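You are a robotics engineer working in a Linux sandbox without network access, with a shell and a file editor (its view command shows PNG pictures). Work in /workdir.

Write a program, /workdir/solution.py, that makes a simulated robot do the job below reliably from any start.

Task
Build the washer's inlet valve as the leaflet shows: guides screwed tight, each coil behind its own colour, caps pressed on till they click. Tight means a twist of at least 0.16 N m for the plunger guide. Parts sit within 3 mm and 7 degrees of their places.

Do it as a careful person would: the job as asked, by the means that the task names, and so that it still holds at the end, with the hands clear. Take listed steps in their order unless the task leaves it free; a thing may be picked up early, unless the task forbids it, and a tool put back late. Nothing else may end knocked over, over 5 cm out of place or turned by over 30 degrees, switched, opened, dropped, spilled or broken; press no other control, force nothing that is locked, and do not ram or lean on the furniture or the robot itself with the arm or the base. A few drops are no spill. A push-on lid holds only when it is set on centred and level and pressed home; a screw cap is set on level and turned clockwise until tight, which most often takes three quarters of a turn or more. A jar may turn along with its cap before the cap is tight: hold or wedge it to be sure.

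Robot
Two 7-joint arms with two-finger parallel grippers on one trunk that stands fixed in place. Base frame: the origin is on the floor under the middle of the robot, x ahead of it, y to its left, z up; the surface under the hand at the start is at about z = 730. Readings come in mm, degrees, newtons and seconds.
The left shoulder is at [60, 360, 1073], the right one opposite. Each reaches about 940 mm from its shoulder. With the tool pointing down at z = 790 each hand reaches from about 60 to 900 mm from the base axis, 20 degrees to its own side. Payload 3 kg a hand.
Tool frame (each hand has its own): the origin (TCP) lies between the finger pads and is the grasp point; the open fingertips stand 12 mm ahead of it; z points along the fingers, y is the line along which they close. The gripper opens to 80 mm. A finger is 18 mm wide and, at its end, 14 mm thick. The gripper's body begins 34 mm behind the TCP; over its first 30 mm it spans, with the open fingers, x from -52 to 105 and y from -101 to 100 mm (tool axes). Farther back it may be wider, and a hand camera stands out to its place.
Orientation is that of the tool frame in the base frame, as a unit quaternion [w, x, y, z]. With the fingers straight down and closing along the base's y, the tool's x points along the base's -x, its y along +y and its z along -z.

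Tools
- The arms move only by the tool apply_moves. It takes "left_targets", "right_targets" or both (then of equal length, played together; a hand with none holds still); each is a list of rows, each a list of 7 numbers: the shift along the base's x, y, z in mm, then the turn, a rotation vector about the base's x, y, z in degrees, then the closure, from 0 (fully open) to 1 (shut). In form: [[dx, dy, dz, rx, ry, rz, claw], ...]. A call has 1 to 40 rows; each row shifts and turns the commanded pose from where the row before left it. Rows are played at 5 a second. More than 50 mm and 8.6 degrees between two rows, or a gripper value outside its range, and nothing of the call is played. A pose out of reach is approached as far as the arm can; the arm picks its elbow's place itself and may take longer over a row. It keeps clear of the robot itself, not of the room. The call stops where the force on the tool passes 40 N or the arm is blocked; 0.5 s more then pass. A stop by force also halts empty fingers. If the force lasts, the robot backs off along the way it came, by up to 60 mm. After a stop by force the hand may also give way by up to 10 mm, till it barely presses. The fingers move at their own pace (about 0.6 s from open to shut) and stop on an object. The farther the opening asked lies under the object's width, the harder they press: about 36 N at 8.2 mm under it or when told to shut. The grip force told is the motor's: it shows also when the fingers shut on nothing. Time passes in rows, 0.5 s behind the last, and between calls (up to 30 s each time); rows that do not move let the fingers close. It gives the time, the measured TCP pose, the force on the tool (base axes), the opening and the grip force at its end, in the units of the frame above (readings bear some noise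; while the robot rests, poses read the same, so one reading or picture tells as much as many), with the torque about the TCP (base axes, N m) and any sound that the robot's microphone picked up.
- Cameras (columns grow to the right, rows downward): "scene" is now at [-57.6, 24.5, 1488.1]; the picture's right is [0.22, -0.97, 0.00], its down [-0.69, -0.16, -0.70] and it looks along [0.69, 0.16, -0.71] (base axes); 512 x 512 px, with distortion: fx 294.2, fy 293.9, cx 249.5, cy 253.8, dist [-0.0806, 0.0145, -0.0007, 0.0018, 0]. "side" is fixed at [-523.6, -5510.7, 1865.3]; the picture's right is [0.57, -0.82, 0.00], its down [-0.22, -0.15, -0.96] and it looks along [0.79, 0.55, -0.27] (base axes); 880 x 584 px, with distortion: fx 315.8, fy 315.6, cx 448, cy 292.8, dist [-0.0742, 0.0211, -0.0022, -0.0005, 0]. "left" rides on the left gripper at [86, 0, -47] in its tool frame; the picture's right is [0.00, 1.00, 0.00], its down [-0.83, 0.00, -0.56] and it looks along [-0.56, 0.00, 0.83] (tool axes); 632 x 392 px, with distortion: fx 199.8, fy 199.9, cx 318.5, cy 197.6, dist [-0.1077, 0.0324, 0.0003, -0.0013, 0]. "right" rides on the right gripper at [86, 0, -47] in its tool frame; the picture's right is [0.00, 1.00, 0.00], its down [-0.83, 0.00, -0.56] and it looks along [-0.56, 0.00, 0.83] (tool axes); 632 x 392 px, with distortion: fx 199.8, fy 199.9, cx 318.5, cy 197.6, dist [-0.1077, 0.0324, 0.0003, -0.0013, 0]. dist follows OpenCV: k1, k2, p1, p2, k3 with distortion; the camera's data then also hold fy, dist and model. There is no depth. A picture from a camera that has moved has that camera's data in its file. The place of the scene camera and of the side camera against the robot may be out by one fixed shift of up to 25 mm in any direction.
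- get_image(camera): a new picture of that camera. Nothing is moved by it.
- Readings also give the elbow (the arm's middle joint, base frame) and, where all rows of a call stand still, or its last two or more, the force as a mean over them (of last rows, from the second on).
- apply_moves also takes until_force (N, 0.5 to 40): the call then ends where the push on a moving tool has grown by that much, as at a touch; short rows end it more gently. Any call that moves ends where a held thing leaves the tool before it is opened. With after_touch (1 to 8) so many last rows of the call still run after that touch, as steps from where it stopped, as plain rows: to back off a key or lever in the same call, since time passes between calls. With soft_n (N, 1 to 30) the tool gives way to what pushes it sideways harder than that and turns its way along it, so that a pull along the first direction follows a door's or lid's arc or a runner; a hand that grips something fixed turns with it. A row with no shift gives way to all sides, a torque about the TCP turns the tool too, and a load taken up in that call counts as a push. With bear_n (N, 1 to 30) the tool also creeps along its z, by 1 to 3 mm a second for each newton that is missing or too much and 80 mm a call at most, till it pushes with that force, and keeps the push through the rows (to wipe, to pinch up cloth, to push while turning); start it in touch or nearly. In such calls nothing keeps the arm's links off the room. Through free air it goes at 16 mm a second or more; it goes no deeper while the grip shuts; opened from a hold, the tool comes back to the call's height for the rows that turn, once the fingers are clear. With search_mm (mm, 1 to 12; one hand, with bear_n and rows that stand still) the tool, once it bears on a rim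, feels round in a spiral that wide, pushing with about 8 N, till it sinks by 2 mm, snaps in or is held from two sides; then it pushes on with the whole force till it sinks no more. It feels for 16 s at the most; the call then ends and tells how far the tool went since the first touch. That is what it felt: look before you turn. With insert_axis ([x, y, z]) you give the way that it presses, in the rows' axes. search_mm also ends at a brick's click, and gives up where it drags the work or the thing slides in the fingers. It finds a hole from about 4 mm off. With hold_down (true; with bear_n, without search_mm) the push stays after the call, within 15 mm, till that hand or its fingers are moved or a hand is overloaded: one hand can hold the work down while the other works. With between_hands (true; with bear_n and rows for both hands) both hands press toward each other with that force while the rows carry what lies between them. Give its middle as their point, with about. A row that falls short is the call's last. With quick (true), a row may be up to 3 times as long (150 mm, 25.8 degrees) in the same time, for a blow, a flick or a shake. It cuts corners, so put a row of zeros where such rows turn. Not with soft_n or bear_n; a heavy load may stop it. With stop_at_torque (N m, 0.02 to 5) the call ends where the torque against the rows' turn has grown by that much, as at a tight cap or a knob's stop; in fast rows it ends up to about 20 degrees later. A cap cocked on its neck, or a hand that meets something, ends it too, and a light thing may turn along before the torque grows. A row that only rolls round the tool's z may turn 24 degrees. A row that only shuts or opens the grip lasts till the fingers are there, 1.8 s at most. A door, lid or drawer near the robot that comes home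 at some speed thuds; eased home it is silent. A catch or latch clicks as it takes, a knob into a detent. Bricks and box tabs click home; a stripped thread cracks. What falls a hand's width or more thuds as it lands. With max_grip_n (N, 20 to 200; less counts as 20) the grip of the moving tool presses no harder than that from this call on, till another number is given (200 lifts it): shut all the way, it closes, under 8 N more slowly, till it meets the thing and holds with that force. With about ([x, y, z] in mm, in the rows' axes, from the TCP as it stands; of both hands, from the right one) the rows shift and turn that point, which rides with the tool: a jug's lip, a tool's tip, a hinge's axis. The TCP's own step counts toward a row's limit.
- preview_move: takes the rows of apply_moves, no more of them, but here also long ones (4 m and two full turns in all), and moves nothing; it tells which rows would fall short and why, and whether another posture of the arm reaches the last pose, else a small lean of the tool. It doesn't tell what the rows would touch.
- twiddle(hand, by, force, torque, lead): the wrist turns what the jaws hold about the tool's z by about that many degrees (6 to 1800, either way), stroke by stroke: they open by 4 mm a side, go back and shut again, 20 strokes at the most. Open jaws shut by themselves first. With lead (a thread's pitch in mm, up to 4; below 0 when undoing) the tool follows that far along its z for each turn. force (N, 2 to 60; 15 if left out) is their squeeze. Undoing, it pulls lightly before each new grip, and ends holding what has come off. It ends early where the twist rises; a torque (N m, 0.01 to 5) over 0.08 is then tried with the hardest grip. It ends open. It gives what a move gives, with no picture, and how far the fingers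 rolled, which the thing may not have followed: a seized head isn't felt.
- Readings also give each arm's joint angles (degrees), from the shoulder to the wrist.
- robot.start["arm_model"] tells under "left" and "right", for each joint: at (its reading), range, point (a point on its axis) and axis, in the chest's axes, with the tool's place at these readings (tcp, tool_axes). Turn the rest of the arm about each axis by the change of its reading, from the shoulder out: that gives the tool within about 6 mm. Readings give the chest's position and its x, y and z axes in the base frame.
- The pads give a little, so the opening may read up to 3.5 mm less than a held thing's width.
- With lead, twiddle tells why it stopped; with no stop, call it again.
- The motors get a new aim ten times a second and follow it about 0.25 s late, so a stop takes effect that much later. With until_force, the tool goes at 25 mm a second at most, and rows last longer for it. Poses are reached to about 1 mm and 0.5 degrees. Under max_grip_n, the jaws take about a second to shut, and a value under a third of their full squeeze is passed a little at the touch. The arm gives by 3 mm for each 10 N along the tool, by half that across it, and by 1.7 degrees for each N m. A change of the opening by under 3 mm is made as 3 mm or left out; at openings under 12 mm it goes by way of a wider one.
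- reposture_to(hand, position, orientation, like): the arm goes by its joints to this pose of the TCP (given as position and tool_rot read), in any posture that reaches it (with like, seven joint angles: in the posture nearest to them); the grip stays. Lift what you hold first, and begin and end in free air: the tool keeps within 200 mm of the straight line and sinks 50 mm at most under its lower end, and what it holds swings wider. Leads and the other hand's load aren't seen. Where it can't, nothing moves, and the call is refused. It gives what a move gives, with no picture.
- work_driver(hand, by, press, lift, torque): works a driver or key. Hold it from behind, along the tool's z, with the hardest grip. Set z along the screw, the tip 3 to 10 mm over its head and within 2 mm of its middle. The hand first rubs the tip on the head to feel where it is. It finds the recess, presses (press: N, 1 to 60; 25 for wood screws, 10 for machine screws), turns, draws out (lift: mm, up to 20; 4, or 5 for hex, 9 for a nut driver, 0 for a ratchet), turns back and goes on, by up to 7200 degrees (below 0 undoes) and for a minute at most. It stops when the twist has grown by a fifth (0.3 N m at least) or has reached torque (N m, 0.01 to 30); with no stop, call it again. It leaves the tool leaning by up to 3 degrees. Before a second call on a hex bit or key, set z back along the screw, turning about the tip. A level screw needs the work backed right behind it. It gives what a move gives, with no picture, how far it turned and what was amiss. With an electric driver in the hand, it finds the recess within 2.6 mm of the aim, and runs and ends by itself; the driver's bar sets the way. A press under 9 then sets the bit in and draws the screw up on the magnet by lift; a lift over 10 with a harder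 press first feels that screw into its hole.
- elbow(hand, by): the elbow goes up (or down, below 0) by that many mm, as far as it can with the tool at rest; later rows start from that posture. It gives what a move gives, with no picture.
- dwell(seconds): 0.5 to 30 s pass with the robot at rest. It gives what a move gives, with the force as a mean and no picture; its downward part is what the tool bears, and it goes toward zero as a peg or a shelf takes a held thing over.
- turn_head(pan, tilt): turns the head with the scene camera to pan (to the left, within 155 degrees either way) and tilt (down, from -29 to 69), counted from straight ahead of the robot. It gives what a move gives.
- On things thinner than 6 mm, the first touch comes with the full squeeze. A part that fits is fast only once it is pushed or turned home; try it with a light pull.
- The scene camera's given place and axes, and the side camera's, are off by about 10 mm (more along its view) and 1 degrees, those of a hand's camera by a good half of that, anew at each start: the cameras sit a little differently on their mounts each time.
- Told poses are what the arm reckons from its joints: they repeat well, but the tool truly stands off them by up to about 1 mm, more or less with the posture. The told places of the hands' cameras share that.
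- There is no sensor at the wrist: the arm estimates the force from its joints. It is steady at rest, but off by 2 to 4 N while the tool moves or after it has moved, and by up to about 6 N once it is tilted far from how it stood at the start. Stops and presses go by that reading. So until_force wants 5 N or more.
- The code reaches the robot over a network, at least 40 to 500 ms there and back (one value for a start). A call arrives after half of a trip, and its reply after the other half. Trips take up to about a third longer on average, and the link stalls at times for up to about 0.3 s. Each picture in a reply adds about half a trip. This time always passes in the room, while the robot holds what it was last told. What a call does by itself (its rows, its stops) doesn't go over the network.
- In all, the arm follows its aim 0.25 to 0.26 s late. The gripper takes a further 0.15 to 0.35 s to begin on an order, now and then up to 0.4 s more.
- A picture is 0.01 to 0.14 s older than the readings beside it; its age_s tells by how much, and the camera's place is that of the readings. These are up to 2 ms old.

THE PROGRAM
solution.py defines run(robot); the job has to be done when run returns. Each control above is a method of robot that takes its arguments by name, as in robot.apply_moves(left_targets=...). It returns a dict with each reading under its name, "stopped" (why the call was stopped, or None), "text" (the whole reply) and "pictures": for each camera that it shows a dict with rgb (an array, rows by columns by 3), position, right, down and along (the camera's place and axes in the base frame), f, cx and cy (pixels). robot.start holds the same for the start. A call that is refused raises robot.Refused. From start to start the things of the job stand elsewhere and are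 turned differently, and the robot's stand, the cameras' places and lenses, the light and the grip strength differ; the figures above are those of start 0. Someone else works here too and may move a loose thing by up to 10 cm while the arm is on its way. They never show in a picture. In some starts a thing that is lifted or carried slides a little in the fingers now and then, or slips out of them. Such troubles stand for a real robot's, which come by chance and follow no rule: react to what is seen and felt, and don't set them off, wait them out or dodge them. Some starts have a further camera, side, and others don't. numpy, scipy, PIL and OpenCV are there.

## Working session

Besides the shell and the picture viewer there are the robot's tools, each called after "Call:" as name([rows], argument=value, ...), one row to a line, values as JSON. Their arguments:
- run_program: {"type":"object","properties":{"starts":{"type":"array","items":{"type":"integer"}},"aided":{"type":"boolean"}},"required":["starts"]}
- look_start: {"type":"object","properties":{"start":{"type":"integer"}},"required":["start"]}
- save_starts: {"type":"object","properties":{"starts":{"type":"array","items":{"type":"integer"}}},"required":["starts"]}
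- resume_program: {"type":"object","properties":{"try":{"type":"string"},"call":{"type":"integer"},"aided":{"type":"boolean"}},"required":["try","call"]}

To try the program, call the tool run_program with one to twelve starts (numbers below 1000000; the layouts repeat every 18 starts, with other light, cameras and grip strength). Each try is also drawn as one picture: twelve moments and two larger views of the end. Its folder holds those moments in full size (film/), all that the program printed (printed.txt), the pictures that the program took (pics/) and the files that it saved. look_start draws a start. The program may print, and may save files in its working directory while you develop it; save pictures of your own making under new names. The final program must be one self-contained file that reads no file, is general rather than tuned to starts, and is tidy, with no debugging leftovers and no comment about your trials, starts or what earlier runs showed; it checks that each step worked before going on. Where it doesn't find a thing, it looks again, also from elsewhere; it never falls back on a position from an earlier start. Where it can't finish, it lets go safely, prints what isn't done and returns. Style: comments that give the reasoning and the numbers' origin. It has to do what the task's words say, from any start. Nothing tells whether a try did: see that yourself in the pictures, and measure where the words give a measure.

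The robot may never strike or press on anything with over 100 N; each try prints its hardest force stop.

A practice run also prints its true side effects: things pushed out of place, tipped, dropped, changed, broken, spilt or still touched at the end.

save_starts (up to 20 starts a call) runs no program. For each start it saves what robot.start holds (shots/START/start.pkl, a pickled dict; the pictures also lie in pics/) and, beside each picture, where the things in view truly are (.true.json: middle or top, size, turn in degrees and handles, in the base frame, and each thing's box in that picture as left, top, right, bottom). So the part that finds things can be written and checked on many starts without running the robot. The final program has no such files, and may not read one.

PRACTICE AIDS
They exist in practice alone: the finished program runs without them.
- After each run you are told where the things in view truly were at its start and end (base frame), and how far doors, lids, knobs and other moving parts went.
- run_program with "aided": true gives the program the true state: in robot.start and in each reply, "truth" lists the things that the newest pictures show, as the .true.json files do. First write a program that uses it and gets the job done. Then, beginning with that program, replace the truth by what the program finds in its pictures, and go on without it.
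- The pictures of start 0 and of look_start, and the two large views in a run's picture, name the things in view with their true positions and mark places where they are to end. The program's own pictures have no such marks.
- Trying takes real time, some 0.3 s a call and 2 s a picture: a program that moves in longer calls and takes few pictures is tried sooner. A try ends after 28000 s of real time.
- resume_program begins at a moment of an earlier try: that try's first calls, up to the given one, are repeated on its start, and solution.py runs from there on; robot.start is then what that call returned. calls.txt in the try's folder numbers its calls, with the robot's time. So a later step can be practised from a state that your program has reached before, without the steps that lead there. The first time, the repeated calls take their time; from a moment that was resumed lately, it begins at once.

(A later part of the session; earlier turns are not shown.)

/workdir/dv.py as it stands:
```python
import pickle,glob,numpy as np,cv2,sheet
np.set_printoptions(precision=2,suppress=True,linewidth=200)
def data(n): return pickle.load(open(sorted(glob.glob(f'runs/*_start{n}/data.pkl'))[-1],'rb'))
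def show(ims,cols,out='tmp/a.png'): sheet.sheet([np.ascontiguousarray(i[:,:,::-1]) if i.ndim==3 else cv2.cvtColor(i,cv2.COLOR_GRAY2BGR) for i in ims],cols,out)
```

```bash
cd /workdir && cat src/h_job.py dev/hooks.py rec.py lib.py
```

```text
def match(part, views, solids, shifts=np.zeros((1, 3))):
    """For each shift: how well the part's outline meets the pictures' edges, 1 at best."""
    found = [v.agreement(seen, shifts) for v in views
             if len(seen := v.seen(part.outline(v.eye), solids))]
    return np.hstack(found + [np.zeros((len(shifts), 3))]).mean(1)


def measure(part, views, solids, reach, spreads, axes=np.eye(3)):
    """The part as the views show it within reach of where it is expected, and how well it fits."""
    shifts = grid(*[(-reach, reach, 1) if spread else (0, 0, 1) for spread in spreads[:3]]) @ axes.T
    score = match(part, views, solids, shifts) - 0.01 * np.linalg.norm(shifts, axis=1)
    part = fit_part(part.moved(shifts[score.argmax()], np.eye(3)), views, solids, spreads, axes)
    return part, match(part, views, solids)[0]


def terminals(coil, views, solids):
    return coil


# The leaflet's steps: the kind, where it goes, and the heights over the board of its foot there
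# and of the mouth or stem that it first meets. A guide is set on 6 mm high and screwed down.
THREAD, PITCH = 6.0, 2.0
STEPS = ([(kind, (0, y, foot), mouth) for kind, foot, mouth in (
              (DIAPHRAGM, 30, 38), (PLUNGER, 41, 52), (GUIDE, 30 + THREAD, 77)) for y in SEATS.values()]
         + [(COILS[colour], (0, y, 57), 92) for colour, y in SEATS.items()]
         + [(CAP, (0, y, 83.5), 92) for y in SEATS.values()] + [(FILTER, (INLET, 0, 14), 42)])


class Job:
    def __init__(self, robot):
        self.robot = robot
        self.hands = [Hand(robot, "left"), Hand(robot, "right")]
        self.room = None

    def set_up(self):
        """Finds the bench, calibrates the cameras on it and looks for the parts."""
        views = [View(hand, self.robot.start["pictures"][hand.side]) for hand in self.hands]
        bench = find_bench(views, 740.0)
        self.room, views = Room(bench, self.hands), []
        for hand in self.hands:
            middle = bench.at(-25, 0, BLOCK)
            for aside, opening in ((-60, 55), (60, 30)):
                hand.opening = opening
                views.append(self.room.look_at(hand, middle, hand.bearing(middle) + aside, 70, 175))
            hand.opening = 80
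            views += self.sweep(hand)
        for hand in self.hands:
            centre_on_pads(hand, [view for view in views if view.hand is hand][:3])
        centre_on_valve(bench, views)
        calibrate(bench, self.hands, views)
        self.search(views)

    def sweep(self, hand):
        """Six pictures of the hand's half of the bench."""
        bench = self.room.bench
        points = [(-230, 90), (-100, 90), (30, 90), (30, 290), (-100, 290), (-230, 290)]
        return [self.room.look_at(hand, bench.at(x, hand.sign * y), 0, 100, 235) for x, y in points]

    def search(self, views):
        room, bench = self.room, self.room.bench
        room.leaflet = find_leaflet(bench, views)
        cells = bench.origin + grid((-268, 220, 3), (-500, 500, 3), (0, 0, 1)) @ bench.axes.T
        cells[:, 2] = bench.ground(cells)
        evidence = [Evidence(view, bench, room.leaflet, solids_of(room.fitted)) for view in views]
        room.loose = []
        wanted = [kind for kind, _, _ in STEPS[len(room.fitted):]]
        room.loose = find_parts(wanted, cells, bench, evidence, room.solids())

    def survey(self):
        self.search([view for hand in self.hands for view in self.sweep(hand)])

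    def replace(self, old, new):
        self.room.loose = [part for part in self.room.loose if part is not old] + [new] * bool(new)
        return new

    def inspect(self, part):
        """Looks at a tilted part or a coil from several sides."""
        hand = min(self.hands, key=lambda h: np.linalg.norm(h.shoulder - part.centre))
        asides = (-70, 50, 170) if part.kind in COILS.values() else (-45, 45)
        views = [self.room.look_at(hand, part.centre, hand.bearing(part.centre) - hand.sign * aside)
                 for aside in asides]
        solids = self.room.solids(part)
        seen, score = measure(part, views, solids, 6, (2, 2, 0, 0, 0, 0) if part.tilt < 8 else (2, 2, 1, 3, 3, 6))
        if score < 0.2:
            raise Failed(f"the {part.kind.name} isn't where it was")
        if part.kind in COILS.values():
            seen = terminals(seen, views, solids)
        return self.replace(part, seen)

    def take(self, part, grip, play):
        hand, room = grip.hand, self.room
        hand.opening = min(grip.span + play, 80)
        room.travel(hand, raised(grip.pose, 40))
        seen, score = measure(grip.part, [hand.look()], room.solids(part), 4, (1, 1, 0, 0, 0, 0))
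        if score < 0.15:
            raise Failed(f"the {part.kind.name} isn't where it was")
        if part.tilt < 8:
            grip.pose[:3] += seen.centre - grip.part.centre
            grip.part = seen
        hand.go(raised(grip.pose, 25))
        if not hand.feel_to(grip.pose):
            raise Failed(f"the fingers met something beside the {part.kind.name}")
        grip.take_at(hand.pose)
        hand.jaws(0, max_grip_n=200)
        if abs(hand.gap - grip.width) > 3.5:
            raise Failed(f"the jaws didn't close on the {part.kind.name}")
        self.replace(part, None)

    def check_hold(self, grip):
        """Sees how the part sits in the fingers, where it may have slid or turned."""
        hand = grip.hand
        if abs(hand.gap - grip.width) > 3.5:
            raise Failed(f"the {grip.part.kind.name} slipped out")
        view = hand.look()
        seen, score = measure(grip.held.moved(hand.position, hand.axes), [view], [], 4,
                              (0.5, 0, 0.5, 0, 1.5, 0), hand.axes)
        return seen

    def let_go(self, hand, opening, rise):
        hand.jaws(opening)
        hand.go(raised(hand.pose, rise))

    def shift(self, part):
        """Stands a part up in the open, or at least lays it there."""
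        spots = list(self.room.free_spots(part))
        move = plan(self.room, part, spots) or plan(self.room, part, spots, (-90, 90))
        if not move:
            raise Failed(f"the {part.kind.name} is out of reach")
        grip, play, end = move
        self.take(part, grip, play)
        self.room.travel(grip.hand, raised(end, 20), grip.held)
        self.check_hold(grip)
        grip.hand.feel_to(end)
        down = grip.held.moved(grip.hand.position, grip.hand.axes)
        self.let_go(grip.hand, grip.width + play, 45)
        if down.tilt < 8:
            down = Part(part.kind, down.centre, turn(z=heading(down.axes[:, 0])))
        self.room.loose.append(down)

    def mount(self, kind, foot, mouth):
        room, bench = self.room, self.room.bench
        spot = bench.at(*foot)
        facing = bench.yaw if kind in COILS.values() else None
        for _ in range(4):
            parts = [part for part in room.loose if part.kind is kind]
            if not parts:
                raise Failed(f"no {kind.name} is in sight")
            part = min(parts, key=lambda p: np.linalg.norm(p.centre - spot) + 10 * p.tilt)
            if part.tilt >= 8 or facing is not None:
                part = self.inspect(part)
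            move = part.tilt < 8 and plan(room, part, [spot], facing=facing, lean=20)
            if move:
                break
            self.shift(part)
        else:
            raise Failed(f"the {kind.name} can't be brought to its place")
        grip, play, end = move
        hand, entry = grip.hand, mouth - foot[2]
        self.take(part, grip, play)
        room.travel(hand, raised(end, entry + 10), grip.held)
        self.check_hold(grip)
        end = grip.pose_for(spot, 0, end[3])
        hand.go(raised(end, entry + 4))
        self.insert(hand, end, kind)
        self.let_go(hand, grip.width + play, entry + 25)
        part = Part(kind, spot + kind.height / 2 * UP, bench.axes)
        seen, score = measure(part, [hand.look()], room.solids(), 3, (1, 1, 1, 0, 0, 0))
        if kind is GUIDE:
            part = self.screw(part)
        room.fitted.append(part)

    def insert(self, hand, end, kind):
        if kind is CAP:
            hand.feel_to(raised(end, 1.5))
            hand.play([hand.pose] * 8, bear_n=30, insert_axis=[0, 0, -1])
        elif not hand.feel_to(end):
            hand.play([hand.pose] * 5, bear_n=8, search_mm=4, insert_axis=[0, 0, -1])
            if hand.pose[2] > end[2] + 2.5:
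                raise Failed(f"the {kind.name} didn't go in")

    def stroke(self, guide, shape, level, most):
        """The hand and the poses of the longest free clockwise stroke on a guide."""
        obstacles = self.room.solids(firm=1.5, loose=5)
        points = hand_points(round(2 * shape[0] + 7))
        strokes = []
        for hand, pitch in itertools.product(self.hands, (0, -6, 6, -12, 12, -18, 18)):
            poses = [np.r_[guide.centre + level * UP, yaw, pitch] for yaw in range(240, -241, -8)]
            if clear(carried(points, poses[0]), [solid.grown(1) for solid in guide.solids]):
                for free, run in itertools.groupby(poses, lambda pose: hand.may_reach(pose, 4)
                                                   and clear(carried(points, pose), obstacles)):
                    if free:
                        run = list(run)
                        run = run[max(0, len(run) - most // 8) // 2:][:most // 8]
                        strokes.append((min(len(run), 30) * 1.0 / (1 + abs(pitch) / 12)
                                        - hand.stretch(run[len(run) // 2]) / 200
                                        - 0.5 * (hand.miss(hand.rest) < 20), hand, run))
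        for _, hand, run in sorted(strokes, key=lambda stroke: -stroke[0]):
            if hand.reaches(raised(run[0], 40), run[0], run[-1]):
                return hand, run
        raise Failed("there is no room to turn the guide")

    def screw(self, guide):
        nut, tube = GUIDE.cylinders
        home = guide.moved(-THREAD * UP, np.eye(3))
        hand, run = self.stroke(home, tube, tube[2] - 7, 240)
        hand.opening = 2 * tube[0] + 10
        self.room.travel(hand, raised(run[0], THREAD + 25))
        turned = 0
        while turned < 360 * THREAD / PITCH + 60:
            rise = [max(THREAD - PITCH * (turned + run[0][3] - pose[3]) / 360, 0) for pose in run]
            hand.go(raised(run[0], rise[0]))
            hand.jaws(0, max_grip_n=200)
            stopped = hand.play([raised(pose, up - 0.7) for pose, up in zip(run, rise)],
                                stop_at_torque=0.35)["stopped"]
            turned += run[0][3] - hand.pose[3]
            hand.jaws(2 * tube[0] + 10)
            if stopped:
                break
        hand.go(raised(hand.pose, 30))
        hand, run = self.stroke(home, nut, nut[2] + 7, 56)
        hand.opening = 2 * nut[0] + 7
        self.room.travel(hand, raised(run[0], 20))
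        hand.feel_to(run[0])
        hand.jaws(0, max_grip_n=20)
        hand.play(between(run[0], run[-1], turn_step=2)[:40], stop_at_torque=0.3)
        self.let_go(hand, 2 * nut[0] + 7, 50)
        return home


def run(robot):
    job = Job(robot)
    job.set_up()
    for step in STEPS:
        for attempt in range(3):
            try:
                job.mount(*step)
                break
            except Failed as failure:
                print(failure)
                for hand in job.hands:
                    if hand.miss(hand.rest) > 20:
                        job.let_go(hand, max(hand.gap + 10, 30), 50)
                job.survey()
        else:
            return
    for hand in job.hands:
        job.room.cross(hand, hand.rest)

# ---------------- dev hooks ----------------
import pickle,time,traceback
np.set_printoptions(precision=1,suppress=True,linewidth=250)
LOG=open('log.txt','w');REC=[];ST=dict(truth=[],clock=0,n=0,job=None)
def log(*a): print(f"[{ST['n']} {ST['clock']:.0f}s]",*a,file=LOG,flush=True)
class Proxy:
    def __init__(s,r): s.r=r;s.start=r.start;s.Refused=r.Refused
    def __getattr__(s,name):
        def f(**k):
            o=getattr(s.r,name)(**k);ST['n']+=1
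            if 'clock' in o: ST['clock']=o['clock']
            if name=='get_image': ST['truth']=o.get('truth') or []
            if name=='preview_move' and 'fall short' in o['text']: log('  preview',o['text'][:260].replace('\n',' '))
            if name=='apply_moves':
                side='left' if 'left_targets' in k else 'right';opt={a:b for a,b in k.items() if 'targets' not in a}
                extra=[l[:230] for l in o['text'].split('\n') if not l.startswith(('left_','right_','chest','clock','head','stopped'))]
                if o['stopped'] or set(opt)-{'max_grip_n'} or any('heard' in l for l in extra):
                    log('  ',side[0],opt,'z',o[side+'_position'][2],'gap',o[side+'_finger_gap'],'F',o[side+'_force'],'M',o[side+'_moment'],'STOP '+o['stopped'][:150] if o['stopped'] else '',[l for l in extra if l and 'played' not in l[:40]] or '')
            return o
        return f
def kind_of(name):
    for k,K in (('cap',CAP),('guide',GUIDE),('plunger',PLUNGER),*[(c+' coil',k) for c,k in COILS.items()],('filter',FILTER),('diaphragm',DIAPHRAGM)):
        if k in name: return K
def true_centre(t):
    c=np.array(t['centre'],float)
    return c-2.5*turn(z=t['yaw'])[:,1] if 'coil' in t['name'] and 'cap' not in t['name'] else c
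def nearest(part,truth=None):
    T=[t for t in (ST['truth'] if truth is None else truth) if kind_of(t['name']) is part.kind]
    return min(T,key=lambda t:np.linalg.norm(true_centre(t)-part.centre)) if T else None
def vs(part,truth=None):
    t=nearest(part,truth)
    return f"err {part.centre-true_centre(t)} tilt {part.tilt:.0f}/{t['tilt']} head {heading(part.axis) if part.tilt>8 else heading(part.axes[:,0])-90:.0f}/{t['yaw']:.0f}" if t else ''
_vi=View.__init__
def vinit(s,hand,pic):
    _vi(s,hand,pic);s.truth=ST['truth'];s.raw=cv2.imencode('.png',pic['rgb'][:,:,::-1])[1];s.meta={k:v for k,v in pic.items() if k!='rgb'};s.n=ST['n']
View.__init__=vinit
def pv(v): return dict(side=v.hand.side,position=v.position,axes=v.axes,gap=v.gap,png=v.raw,meta=v.meta,truth=v.truth,n=v.n,eye=v.hand.eye,eye_axes=v.hand.eye_axes)
def pp(p): return (p.kind.name,p.centre,p.axes)
def ps(S): return [(s.centre,s.half,s.axes) for s in S]
def record(**k):
    with open('rec.pkl','ab') as f: pickle.dump(k,f)
_measure=measure
def measure(part,views,solids,*a,**k):
    seen,score=_measure(part,views,solids,*a,**k);who=traceback.extract_stack()[-2].name
    T=[t for v in views for t in v.truth]
    d=seen.centre-part.centre
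    if who=='check_hold': d=d@views[0].axes
    log(f'  {who} {part.kind.name} sc {score:.2f} moved {d} {np.degrees(np.arccos(min(1,seen.axis@part.axis))):.1f}',vs(seen,T))
    record(what=who,part=pp(part),seen=pp(seen),views=[pv(v) for v in views],solids=ps(solids),n=ST['n'])
    return seen,score
_search=Job.search
def search(s,views,*a,**k):
    t0=time.process_time();_search(s,views,*a,**k);R=s.room;T=[t for v in views for t in v.truth]
    log('search',len(R.loose),'fitted',len(R.fitted),f'{time.process_time()-t0:.0f}s','bench',R.bench.origin,round(R.bench.yaw,2),'leaflet',R.bench.local(R.leaflet.origin),R.leaflet.yaw)
    for p in R.loose:
        t=nearest(p,T)
        if not t or p.score<.45 or p.tilt>8 or np.linalg.norm(true_centre(t)-p.centre)>2: log('    ',p.kind.name,R.bench.local(p.centre),f'{p.score:.2f}',vs(p,T))
    record(what='search',views=[pv(v) for v in views],bench=(R.bench.origin,R.bench.yaw),fitted=[pp(p) for p in R.fitted],loose=[pp(p) for p in R.loose],n=ST['n'])
Job.search=search
_plan=plan
def plan(room,part,*a,**k):
    t0=time.process_time();m=_plan(room,part,*a,**k)
    log('plan',part.kind.name,room.bench.local(part.centre),f'{time.process_time()-t0:.0f}s',m and f'{m[0].hand.side} {m[0].pose[3:]} -> {m[2][3:]} lv {m[0].level:.0f} c {m[0].contact} skew {m[0].skew} play {m[1]}')
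    return m
_plan_terminals=terminals
def terminals(coil,views,solids):
    t=nearest(coil,[t for v in views for t in v.truth])
    return Part(coil.kind,coil.centre,turn(z=t['yaw']+90))
_run=run
_print=print
def print(*a,**k):
    if 'file' not in k: log('PRINT',*a)
    _print(*a,**k)
def run(robot):
    try: _run(Proxy(robot))
    except Exception: log(traceback.format_exc());raise
    log('end')
from lib import *
def recs(run):
    out=[]
    with open(glob.glob(f'/workdir/runs/{run}*/rec.pkl')[0],'rb') as f:
        while True:
            try: out.append(pickle.load(f))
            except EOFError: return out
KINDS={k.name:k for k in (DIAPHRAGM,PLUNGER,GUIDE,CAP,FILTER,*COILS.values())}
def part_of(p): return Part(KINDS[p[0]],p[1],p[2])
class H0: pass
def view_of(d,hand=None):
    h=hand or H0();h.side=d['side'];h.position,h.axes,h.gap=d['position'],d['axes'],d['gap']
    if not hand: h.eye,h.eye_axes=d['eye'],d['eye_axes']
    rgb=np.ascontiguousarray(cv2.imdecode(d['png'],1)[:,:,::-1]);v=View(h,dict(d['meta'],rgb=rgb));v.raw=rgb;v.truth=d['truth'];v.n=d['n'];return v
def solids_from(S): return [Solid(*s) for s in S]
import glob,pickle,types,time,sys
DEBUG={}
exec(''.join(open(f).read() for f in sorted(glob.glob('/workdir/src/*.py'))))
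from dv import data,show
STARTS=[0,1,2]+list(range(21,36))
class FakeRobot:
    def __init__(s,start): s.start=start
def mkview(hand,v):
    hand.position,hand.axes,hand.gap=v['position'],v['axes'],v['gap'];w=View(hand,v['pic']);w.raw=v['pic']['rgb'];w.tag=v.get('tag');w.truth=v.get('truth');return w
def load(n,cal=None):
    d=data(n);H={s:Hand(FakeRobot(d['start']),s) for s in('left','right')}
    S=[]
    for s,h in H.items(): w=View(h,d['start']['pictures'][s]);w.raw=d['start']['pictures'][s]['rgb'];S.append(w)
    V=[mkview(H[v['side']],v) for v in d['views']]
    if cal:
        for s,h in H.items(): h.eye,h.eye_axes=cal[n][s][:2]
    return d,H,S,V
def draw(view,pix,crop=None,k=2.,cols=None):
    x0,y0,x1,y1=crop or (0,0,*view.size)
    x0,y0,x1,y1=map(int,(x0,y0,x1,y1))
    im=cv2.warpAffine(view.raw,np.float32([[k,0,(.5-x0)*k-.5],[0,k,(.5-y0)*k-.5]]),(int((x1-x0)*k),int((y1-y0)*k)),flags=cv2.INTER_CUBIC)
    for i,u in enumerate(pix): cv2.circle(im,tuple(np.round(((u-[x0,y0]+.5)*k-.5)*16).astype(int)),8,(0,255,0) if cols is None else cols[i],-1,shift=4)
    return im
def kind_of(name):
    for k,K in (('cap',CAP),('guide',GUIDE),('plunger',PLUNGER),*[(c+' coil',k) for c,k in COILS.items()],('filter',FILTER),('diaphragm',DIAPHRAGM)):
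        if k in name: return K
def truths(V):
    T={}
    for v in V:
        for t in [t for t in v.truth or [] if kind_of(t['name'])]: T[(t['name'],tuple(np.round(np.array(t['centre'])/1)))]=t
    return list(T.values())
def true_part(t):
    K=kind_of(t['name']);c=np.array(t['centre'],float)
    if K in COILS.values(): return Part(K,c-2.5*turn(z=t['yaw'])[:,1],turn(z=t['yaw']+90))
    return Part(K,c)
CAL=pickle.load(open('/workdir/tmp/cal1.pkl','rb'))
def scene(n):
    d,H,S,V=load(n,CAL);return Bench(*CAL[n]['bench']),V,truths(V)
```

```bash
cd /workdir && cat tmp/det.py tmp/coil2.py tmp/valve1.py tmp/feas.py; ls runs shots tmp
```

```text
import sys;sys.path.insert(0,'.')
from lib import *
sub=eval(sys.argv[1]);OUT={}
for n in list(map(int,sys.argv[2:])) or STARTS:
    b,V,T=scene(n);V=[V[i] for i in sub]+[V[i+11] for i in sub];t0=time.time()
    L=find_leaflet(b,[v for v in V if v.tag=='survey']);t1=time.time()
    E=[Evidence(v,b,L,[]) for v in V];t2=time.time()
    cells=b.origin+grid((-268,220,3),(-500,500,3),(0,0,1))@b.axes.T;cells[:,2]=b.ground(cells)
    F=find_parts([DIAPHRAGM,PLUNGER,GUIDE,CAP]*3+[FILTER,*COILS.values()],cells,b,E,b.placed(VALVE+[BOARD,RACK]));t3=time.time()
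    s=f'{n} leaflet {b.local(L.origin)[:2].round()} {L.yaw:.1f} t {t3-t2:.0f} '
    sc={};P=[]
    for t in T:
        p=true_part(t);m=[f for f in F if f.kind is p.kind and np.linalg.norm(f.centre-p.centre)<6]
        if not m:
            s+=f'\n   MISS {t["name"]} {b.local(p.centre).round()} {t["tilt"]} {t["yaw"]}';P.append((p.kind.name,p.centre,axes_along(turn(z=t['yaw'])@turn(y=t['tilt'])@UP)));continue
        f=m[0];F.remove(f);err=np.linalg.norm(f.centre-p.centre);sc.setdefault(p.kind.name[-4:],[]).append(f.score)
        P.append((p.kind.name,f.centre,p.axes if 'coil' in p.kind.name else f.axes))
        if err>2 or abs(t['tilt']-f.tilt)>6: s+=f'\n   {t["name"]} err {f.centre-p.centre} tilt {t["tilt"]} {f.tilt:.0f} yaw {t["yaw"]} {heading(f.axis):.0f} sc {f.score:.2f}'
    for f in F: s+=f'\n   FALSE {f.kind.name} {b.local(f.centre).round()} {f.tilt:.0f} {f.score:.2f}'
    print(s,' '.join(f'{k} {min(v):.2f}' for k,v in sorted(sc.items())),flush=True)
    OUT[n]=dict(parts=P,leaflet=(L.origin,L.yaw))
if len(OUT)==18: pickle.dump(OUT,open('tmp/layouts.pkl','wb'))
import sys;sys.path.insert(0,'.')
from rec import *
from scipy.ndimage import median_filter
TH=np.arange(0,360,1.)
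def edge_score(p,V,solids,h=3,w=.6):
    O=np.vstack([l for y in (-4,4) for l in (line((18,y-w,h),(22.7,y-w,h),.8),line((18,y+w,h),(22.7,y+w,h),.8),line((18,y,-h),(22.7,y,-h),.8),line((22.7,y,-h),(22.7,y,h),1))])
    A=np.vstack([placed(O,p.centre,turn(z=t)) for t in TH]);s=0;n=8
    for v in V:
        vis=v.shows(A[:,:3],solids+[q.grown(1) for q in p.solids])
        s=s+(v.agreement(A)[0]*vis).reshape(360,-1).sum(1);n=n+vis.reshape(360,-1).sum(1)
    return s/n
def blob_score(p,V,solids,h=2.5):
    P=np.array([(x,y,z) for y in (-4,4) for x in np.arange(18.2,22.4,1) for z in (-h,0,h*.8,h*1.2)])
    A=np.array([p.centre+P@turn(z=t).T for t in TH]);s=0;n=8
    for v in V:
        vis=v.shows(A.reshape(-1,3),solids+[q.grown(1) for q in p.solids]).reshape(360,-1)
        c=sample(v.tone,v.pixels(A));d=np.linalg.norm(c-median_filter(c,(61,1,1),mode='wrap'),axis=2)
        s=s+(d/(d+.3)*vis).sum(1);n=n+vis.sum(1)
    return s/n
for r in [r for run in sys.argv[1:] for r in recs(run) if r['what']=='inspect' and 'coil' in r['seen'][0]]:
    p=part_of(r['seen']);V=[view_of(v) for v in r['views']];S=solids_from(r['solids'])
    t=[t for v in V for t in v.truth if kind_of(t['name']) is p.kind][0]
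    tr=(t['yaw']+90 if t['tilt']<90 else t['yaw']-90);o=f'{p.kind.name} {tr}: '
    for f in (edge_score,blob_score):
        s=f(p,V,S);i=s.argmax();far=np.abs(wrap(TH-i))>10;o+=f' | {wrap(i-tr):.0f} {s[i]:.2f} second {s[far].max():.2f} at {wrap(TH[far][s[far].argmax()]-i):.0f}'
    print(o)
import sys;sys.path.insert(0,'.')
from rec import *
R=recs('017');b=Bench(*R[0]['bench']);print(b.origin)
for r in R:
    if r['what'] not in ('check_hold','mount'): continue
    v=view_of(r['views'][0]);p=part_of(r['seen'])
    S=b.placed(VALVE)+[s.grown(1.5) for s in p.solids]+[cylinder(22,0,95,0,y).moved(b.origin,b.axes) for y in SEATS.values() if r['n']>200]
    out=''
    for name,O in (('all',VALVE_OUTLINE),):
        pts=placed(O,b.origin,b.axes)[:,:3];o=O[v.shows(pts,S)]
        def frame(x): return v.local(b.at(x[0],x[1],x[3]),turn(z=b.yaw+x[2]))
        for sp in ([2,2,1,.01],[2,2,1,1]):
            x=fit_edges([(v,o,frame)],sp,(4,3,2,1.5));out+=f' {len(o)} {x} ag {v.agreement(placed(o,b.at(x[0],x[1],x[3]),turn(z=b.yaw+x[2]))).mean():.2f}'
    print(r['n'],r['what'][:5],p.kind.name[:5],v.hand.side[0],int(heading(v.axes[:,1])-90),out)
import sys;sys.path.insert(0,'.')
from lib import *
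LAY=pickle.load(open('tmp/layouts.pkl','rb'))
K={k.name:k for k in (DIAPHRAGM,PLUNGER,GUIDE,CAP,FILTER,*COILS.values())}
def fake(self,*stops):
    p=stops[-1];out=-(tool_axes(p)[:2,2]@unit(self.shoulder[:2]-p[:2]))
    return out<np.sin(np.radians(42))
Hand.reaches=fake
for n in list(map(int,sys.argv[1:])) or STARTS:
    d,H,S,V=load(n,CAL);b=Bench(*CAL[n]['bench']);R=Room(b,list(H.values()));R.leaflet=Leaflet(*LAY[n]['leaflet'])
    R.loose=[Part(K[k],c,a) for k,c,a in LAY[n]['parts']]
    s=f'{n}({n%18}): ';t0=time.time()
    steps=[(k,y,z) for k,z in ((DIAPHRAGM,30),(PLUNGER,41),(GUIDE,36)) for y in SEATS.values()]+[(COILS[c],y,57) for c,y in SEATS.items()]+[(CAP,y,83.5) for y in SEATS.values()]+[(FILTER,None,14)]
    for k,y,z in steps:
        spot=b.at(0,y,z) if y is not None else b.at(INLET,0,z)
        part=min([p for p in R.loose if p.kind is k],key=lambda p:p.tilt//10)
        for i in range(4):
            t=time.time()
            m=plan(R,part,[spot],facing=b.yaw if 'coil' in k.name else None,lean=22);how='M'
            if not m: sp=list(R.free_spots(part));m=plan(R,part,sp);how='S'
            if not m: m=plan(R,part,sp,(-90,90));how='L'
            if not m: s+=f'\n  NONE {k.name} {b.local(part.centre).round()} tilt {part.tilt:.0f} head {heading(part.axis):.0f}\n';R.loose.remove(part);break
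            g,o,e=m
            if how!='M' or g.pose[4] or o<13: s+=f'[{k.name[:3]} {how}{g.hand.side[0]} {g.pose[3]:.0f}/{g.pose[4]:.0f}>{e[3]:.0f}/{e[4]:.0f} c{g.contact:.0f} w{g.width:.0f}s{g.skew}+{o} {time.time()-t:.0f}s] '
            R.loose.remove(part);part=g.held.moved(e[:3],tool_axes(e))
            if how=='M': R.fitted.append(Part(k,part.centre-(6*UP if k is GUIDE else 0)));break
            R.loose.append(part)
    print(s,f'total {time.time()-t0:.0f}',flush=True)
runs:
002_start14
003_start0
004_start16
005_start8
006_start16
007_start16
008_start16
009_start16
010_start16
011_start16
012_start0
012_start1
012_start2
013_start8
014_start21
014_start22
014_start23
014_start24
014_start25
014_start26
014_start27
014_start28
015_start29
015_start30
015_start31
015_start32
015_start33
015_start34
015_start35
016_start34
017_start12
018_start12
019_start12

shots:
0
1
10
11
12
13
14
15
16
17
2
3
4
5
6
7
8
9

tmp:
a.png
an.py
b.png
ba1.pkl
body_collect.py
cal0.pkl
cal0.py
cal1.pkl
cal1.py
coil0.py
coil1.py
coil2.py
col.py
det.py
f2.py
feas.py
geo1.py
geo2.py
geo3.py
hand.py
layouts.pkl
left0.png
noise.py
o1
o2
r0.png
r1.png
r2.png
right0.png
scene0.png
scenes.png
src_v0
valve1.py
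```

```bash
cd /workdir && ls runs/017_start12 runs/017_start12/film | head -50; cat dv.py sheet.py pr.sh; cat dev/exp2.py; tail -5 runs/017_start12/calls.txt | cut -c1-300
```

```text
runs/017_start12:
calls.txt
film
film.png
log.txt
pics
printed.txt
rec.pkl
solution.py

runs/017_start12/film:
00_0s.png
01_41s.png
02_95s.png
03_121s.png
04_174s.png
05_253s.png
06_362s.png
07_508s.png
08_719s.png
09_850s.png
10_1002s.png
11_1172s.png
import pickle,glob,numpy as np,cv2,sheet
np.set_printoptions(precision=2,suppress=True,linewidth=200)
def data(n): return pickle.load(open(sorted(glob.glob(f'runs/*_start{n}/data.pkl'))[-1],'rb'))
def show(ims,cols,out='tmp/a.png'): sheet.sheet([np.ascontiguousarray(i[:,:,::-1]) if i.ndim==3 else cv2.cvtColor(i,cv2.COLOR_GRAY2BGR) for i in ims],cols,out)
import sys,pickle,cv2,numpy as np
def getim(f):
    if f.endswith('.pkl'):
        o=pickle.load(open(f,'rb')); p=list(o['pictures'].values())[0] if 'pictures' in o else o
        return np.ascontiguousarray(p['rgb'][:,:,::-1])
    return cv2.imread(f)
def sheet(ims,cols,out):
    h=max(i.shape[0] for i in ims);w=max(i.shape[1] for i in ims)
    ims=[cv2.copyMakeBorder(i,0,h-i.shape[0],0,w-i.shape[1],0) for i in ims]
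    while len(ims)%cols: ims.append(np.zeros_like(ims[0]))
    cv2.imwrite(out,np.vstack([np.hstack(ims[i:i+cols]) for i in range(0,len(ims),cols)]))
if __name__=='__main__':
    out,cols,sc,crop=sys.argv[1],int(sys.argv[2]),float(sys.argv[3]),sys.argv[4]
    ims=[]
    for f in sys.argv[5:]:
        im=getim(f)
        if crop.rstrip('r') not in('-',''):
            a,b,c,d=map(int,crop.rstrip('r').split(','));im=im[b:d,a:c]
        if crop.endswith('r'): im=im[::-1,::-1]
        im=cv2.resize(im,None,fx=sc,fy=sc,interpolation=cv2.INTER_CUBIC if sc>=1 else cv2.INTER_AREA)
        cv2.putText(im,f.split('/')[-1][:-4],(3,14),0,0.5,(0,255,255),1);ims.append(im)
    sheet(ims,cols,out)
#!/bin/bash
sed -e 's/stopped in row [0-9]* ([a-z]* hand): //; s/the force on the tool changed by.* got/TOUCH/; s/(the readings.*one//' $1/printed.txt
def run(robot):
    R=Hand(robot,'right')
    def raw(rows,**k):
        R.read(robot.apply_moves(right_targets=rows,**k));print(R.pose,R.reply['stopped'],[l for l in R.reply['text'].split('\n') if not l.startswith(('left_','right_','chest','head','clock'))])
    raw([[0,-40,0,0,0,0,0]]*6)
    raw([[40,0,0,0,0,0,0]]*8)
    raw([[-40,0,0,0,0,0,0]]*2)
    raw([[-40,0,0,0,0,0,0]]*6)
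    print(list(R.reply))
    raw([[0,0,0,0,0,-8,0]]*22)
    raw([[0,0,0,0,0,8,0]]*22)
    print(R.reply['right_joint angles'],robot.start['arm_model']['right']['range'])
604 1167.3 s get_image
605 1169.8 s apply_moves
606 1169.8 s get_image
607 1172.3 s apply_moves
608 1172.4 s get_image
```

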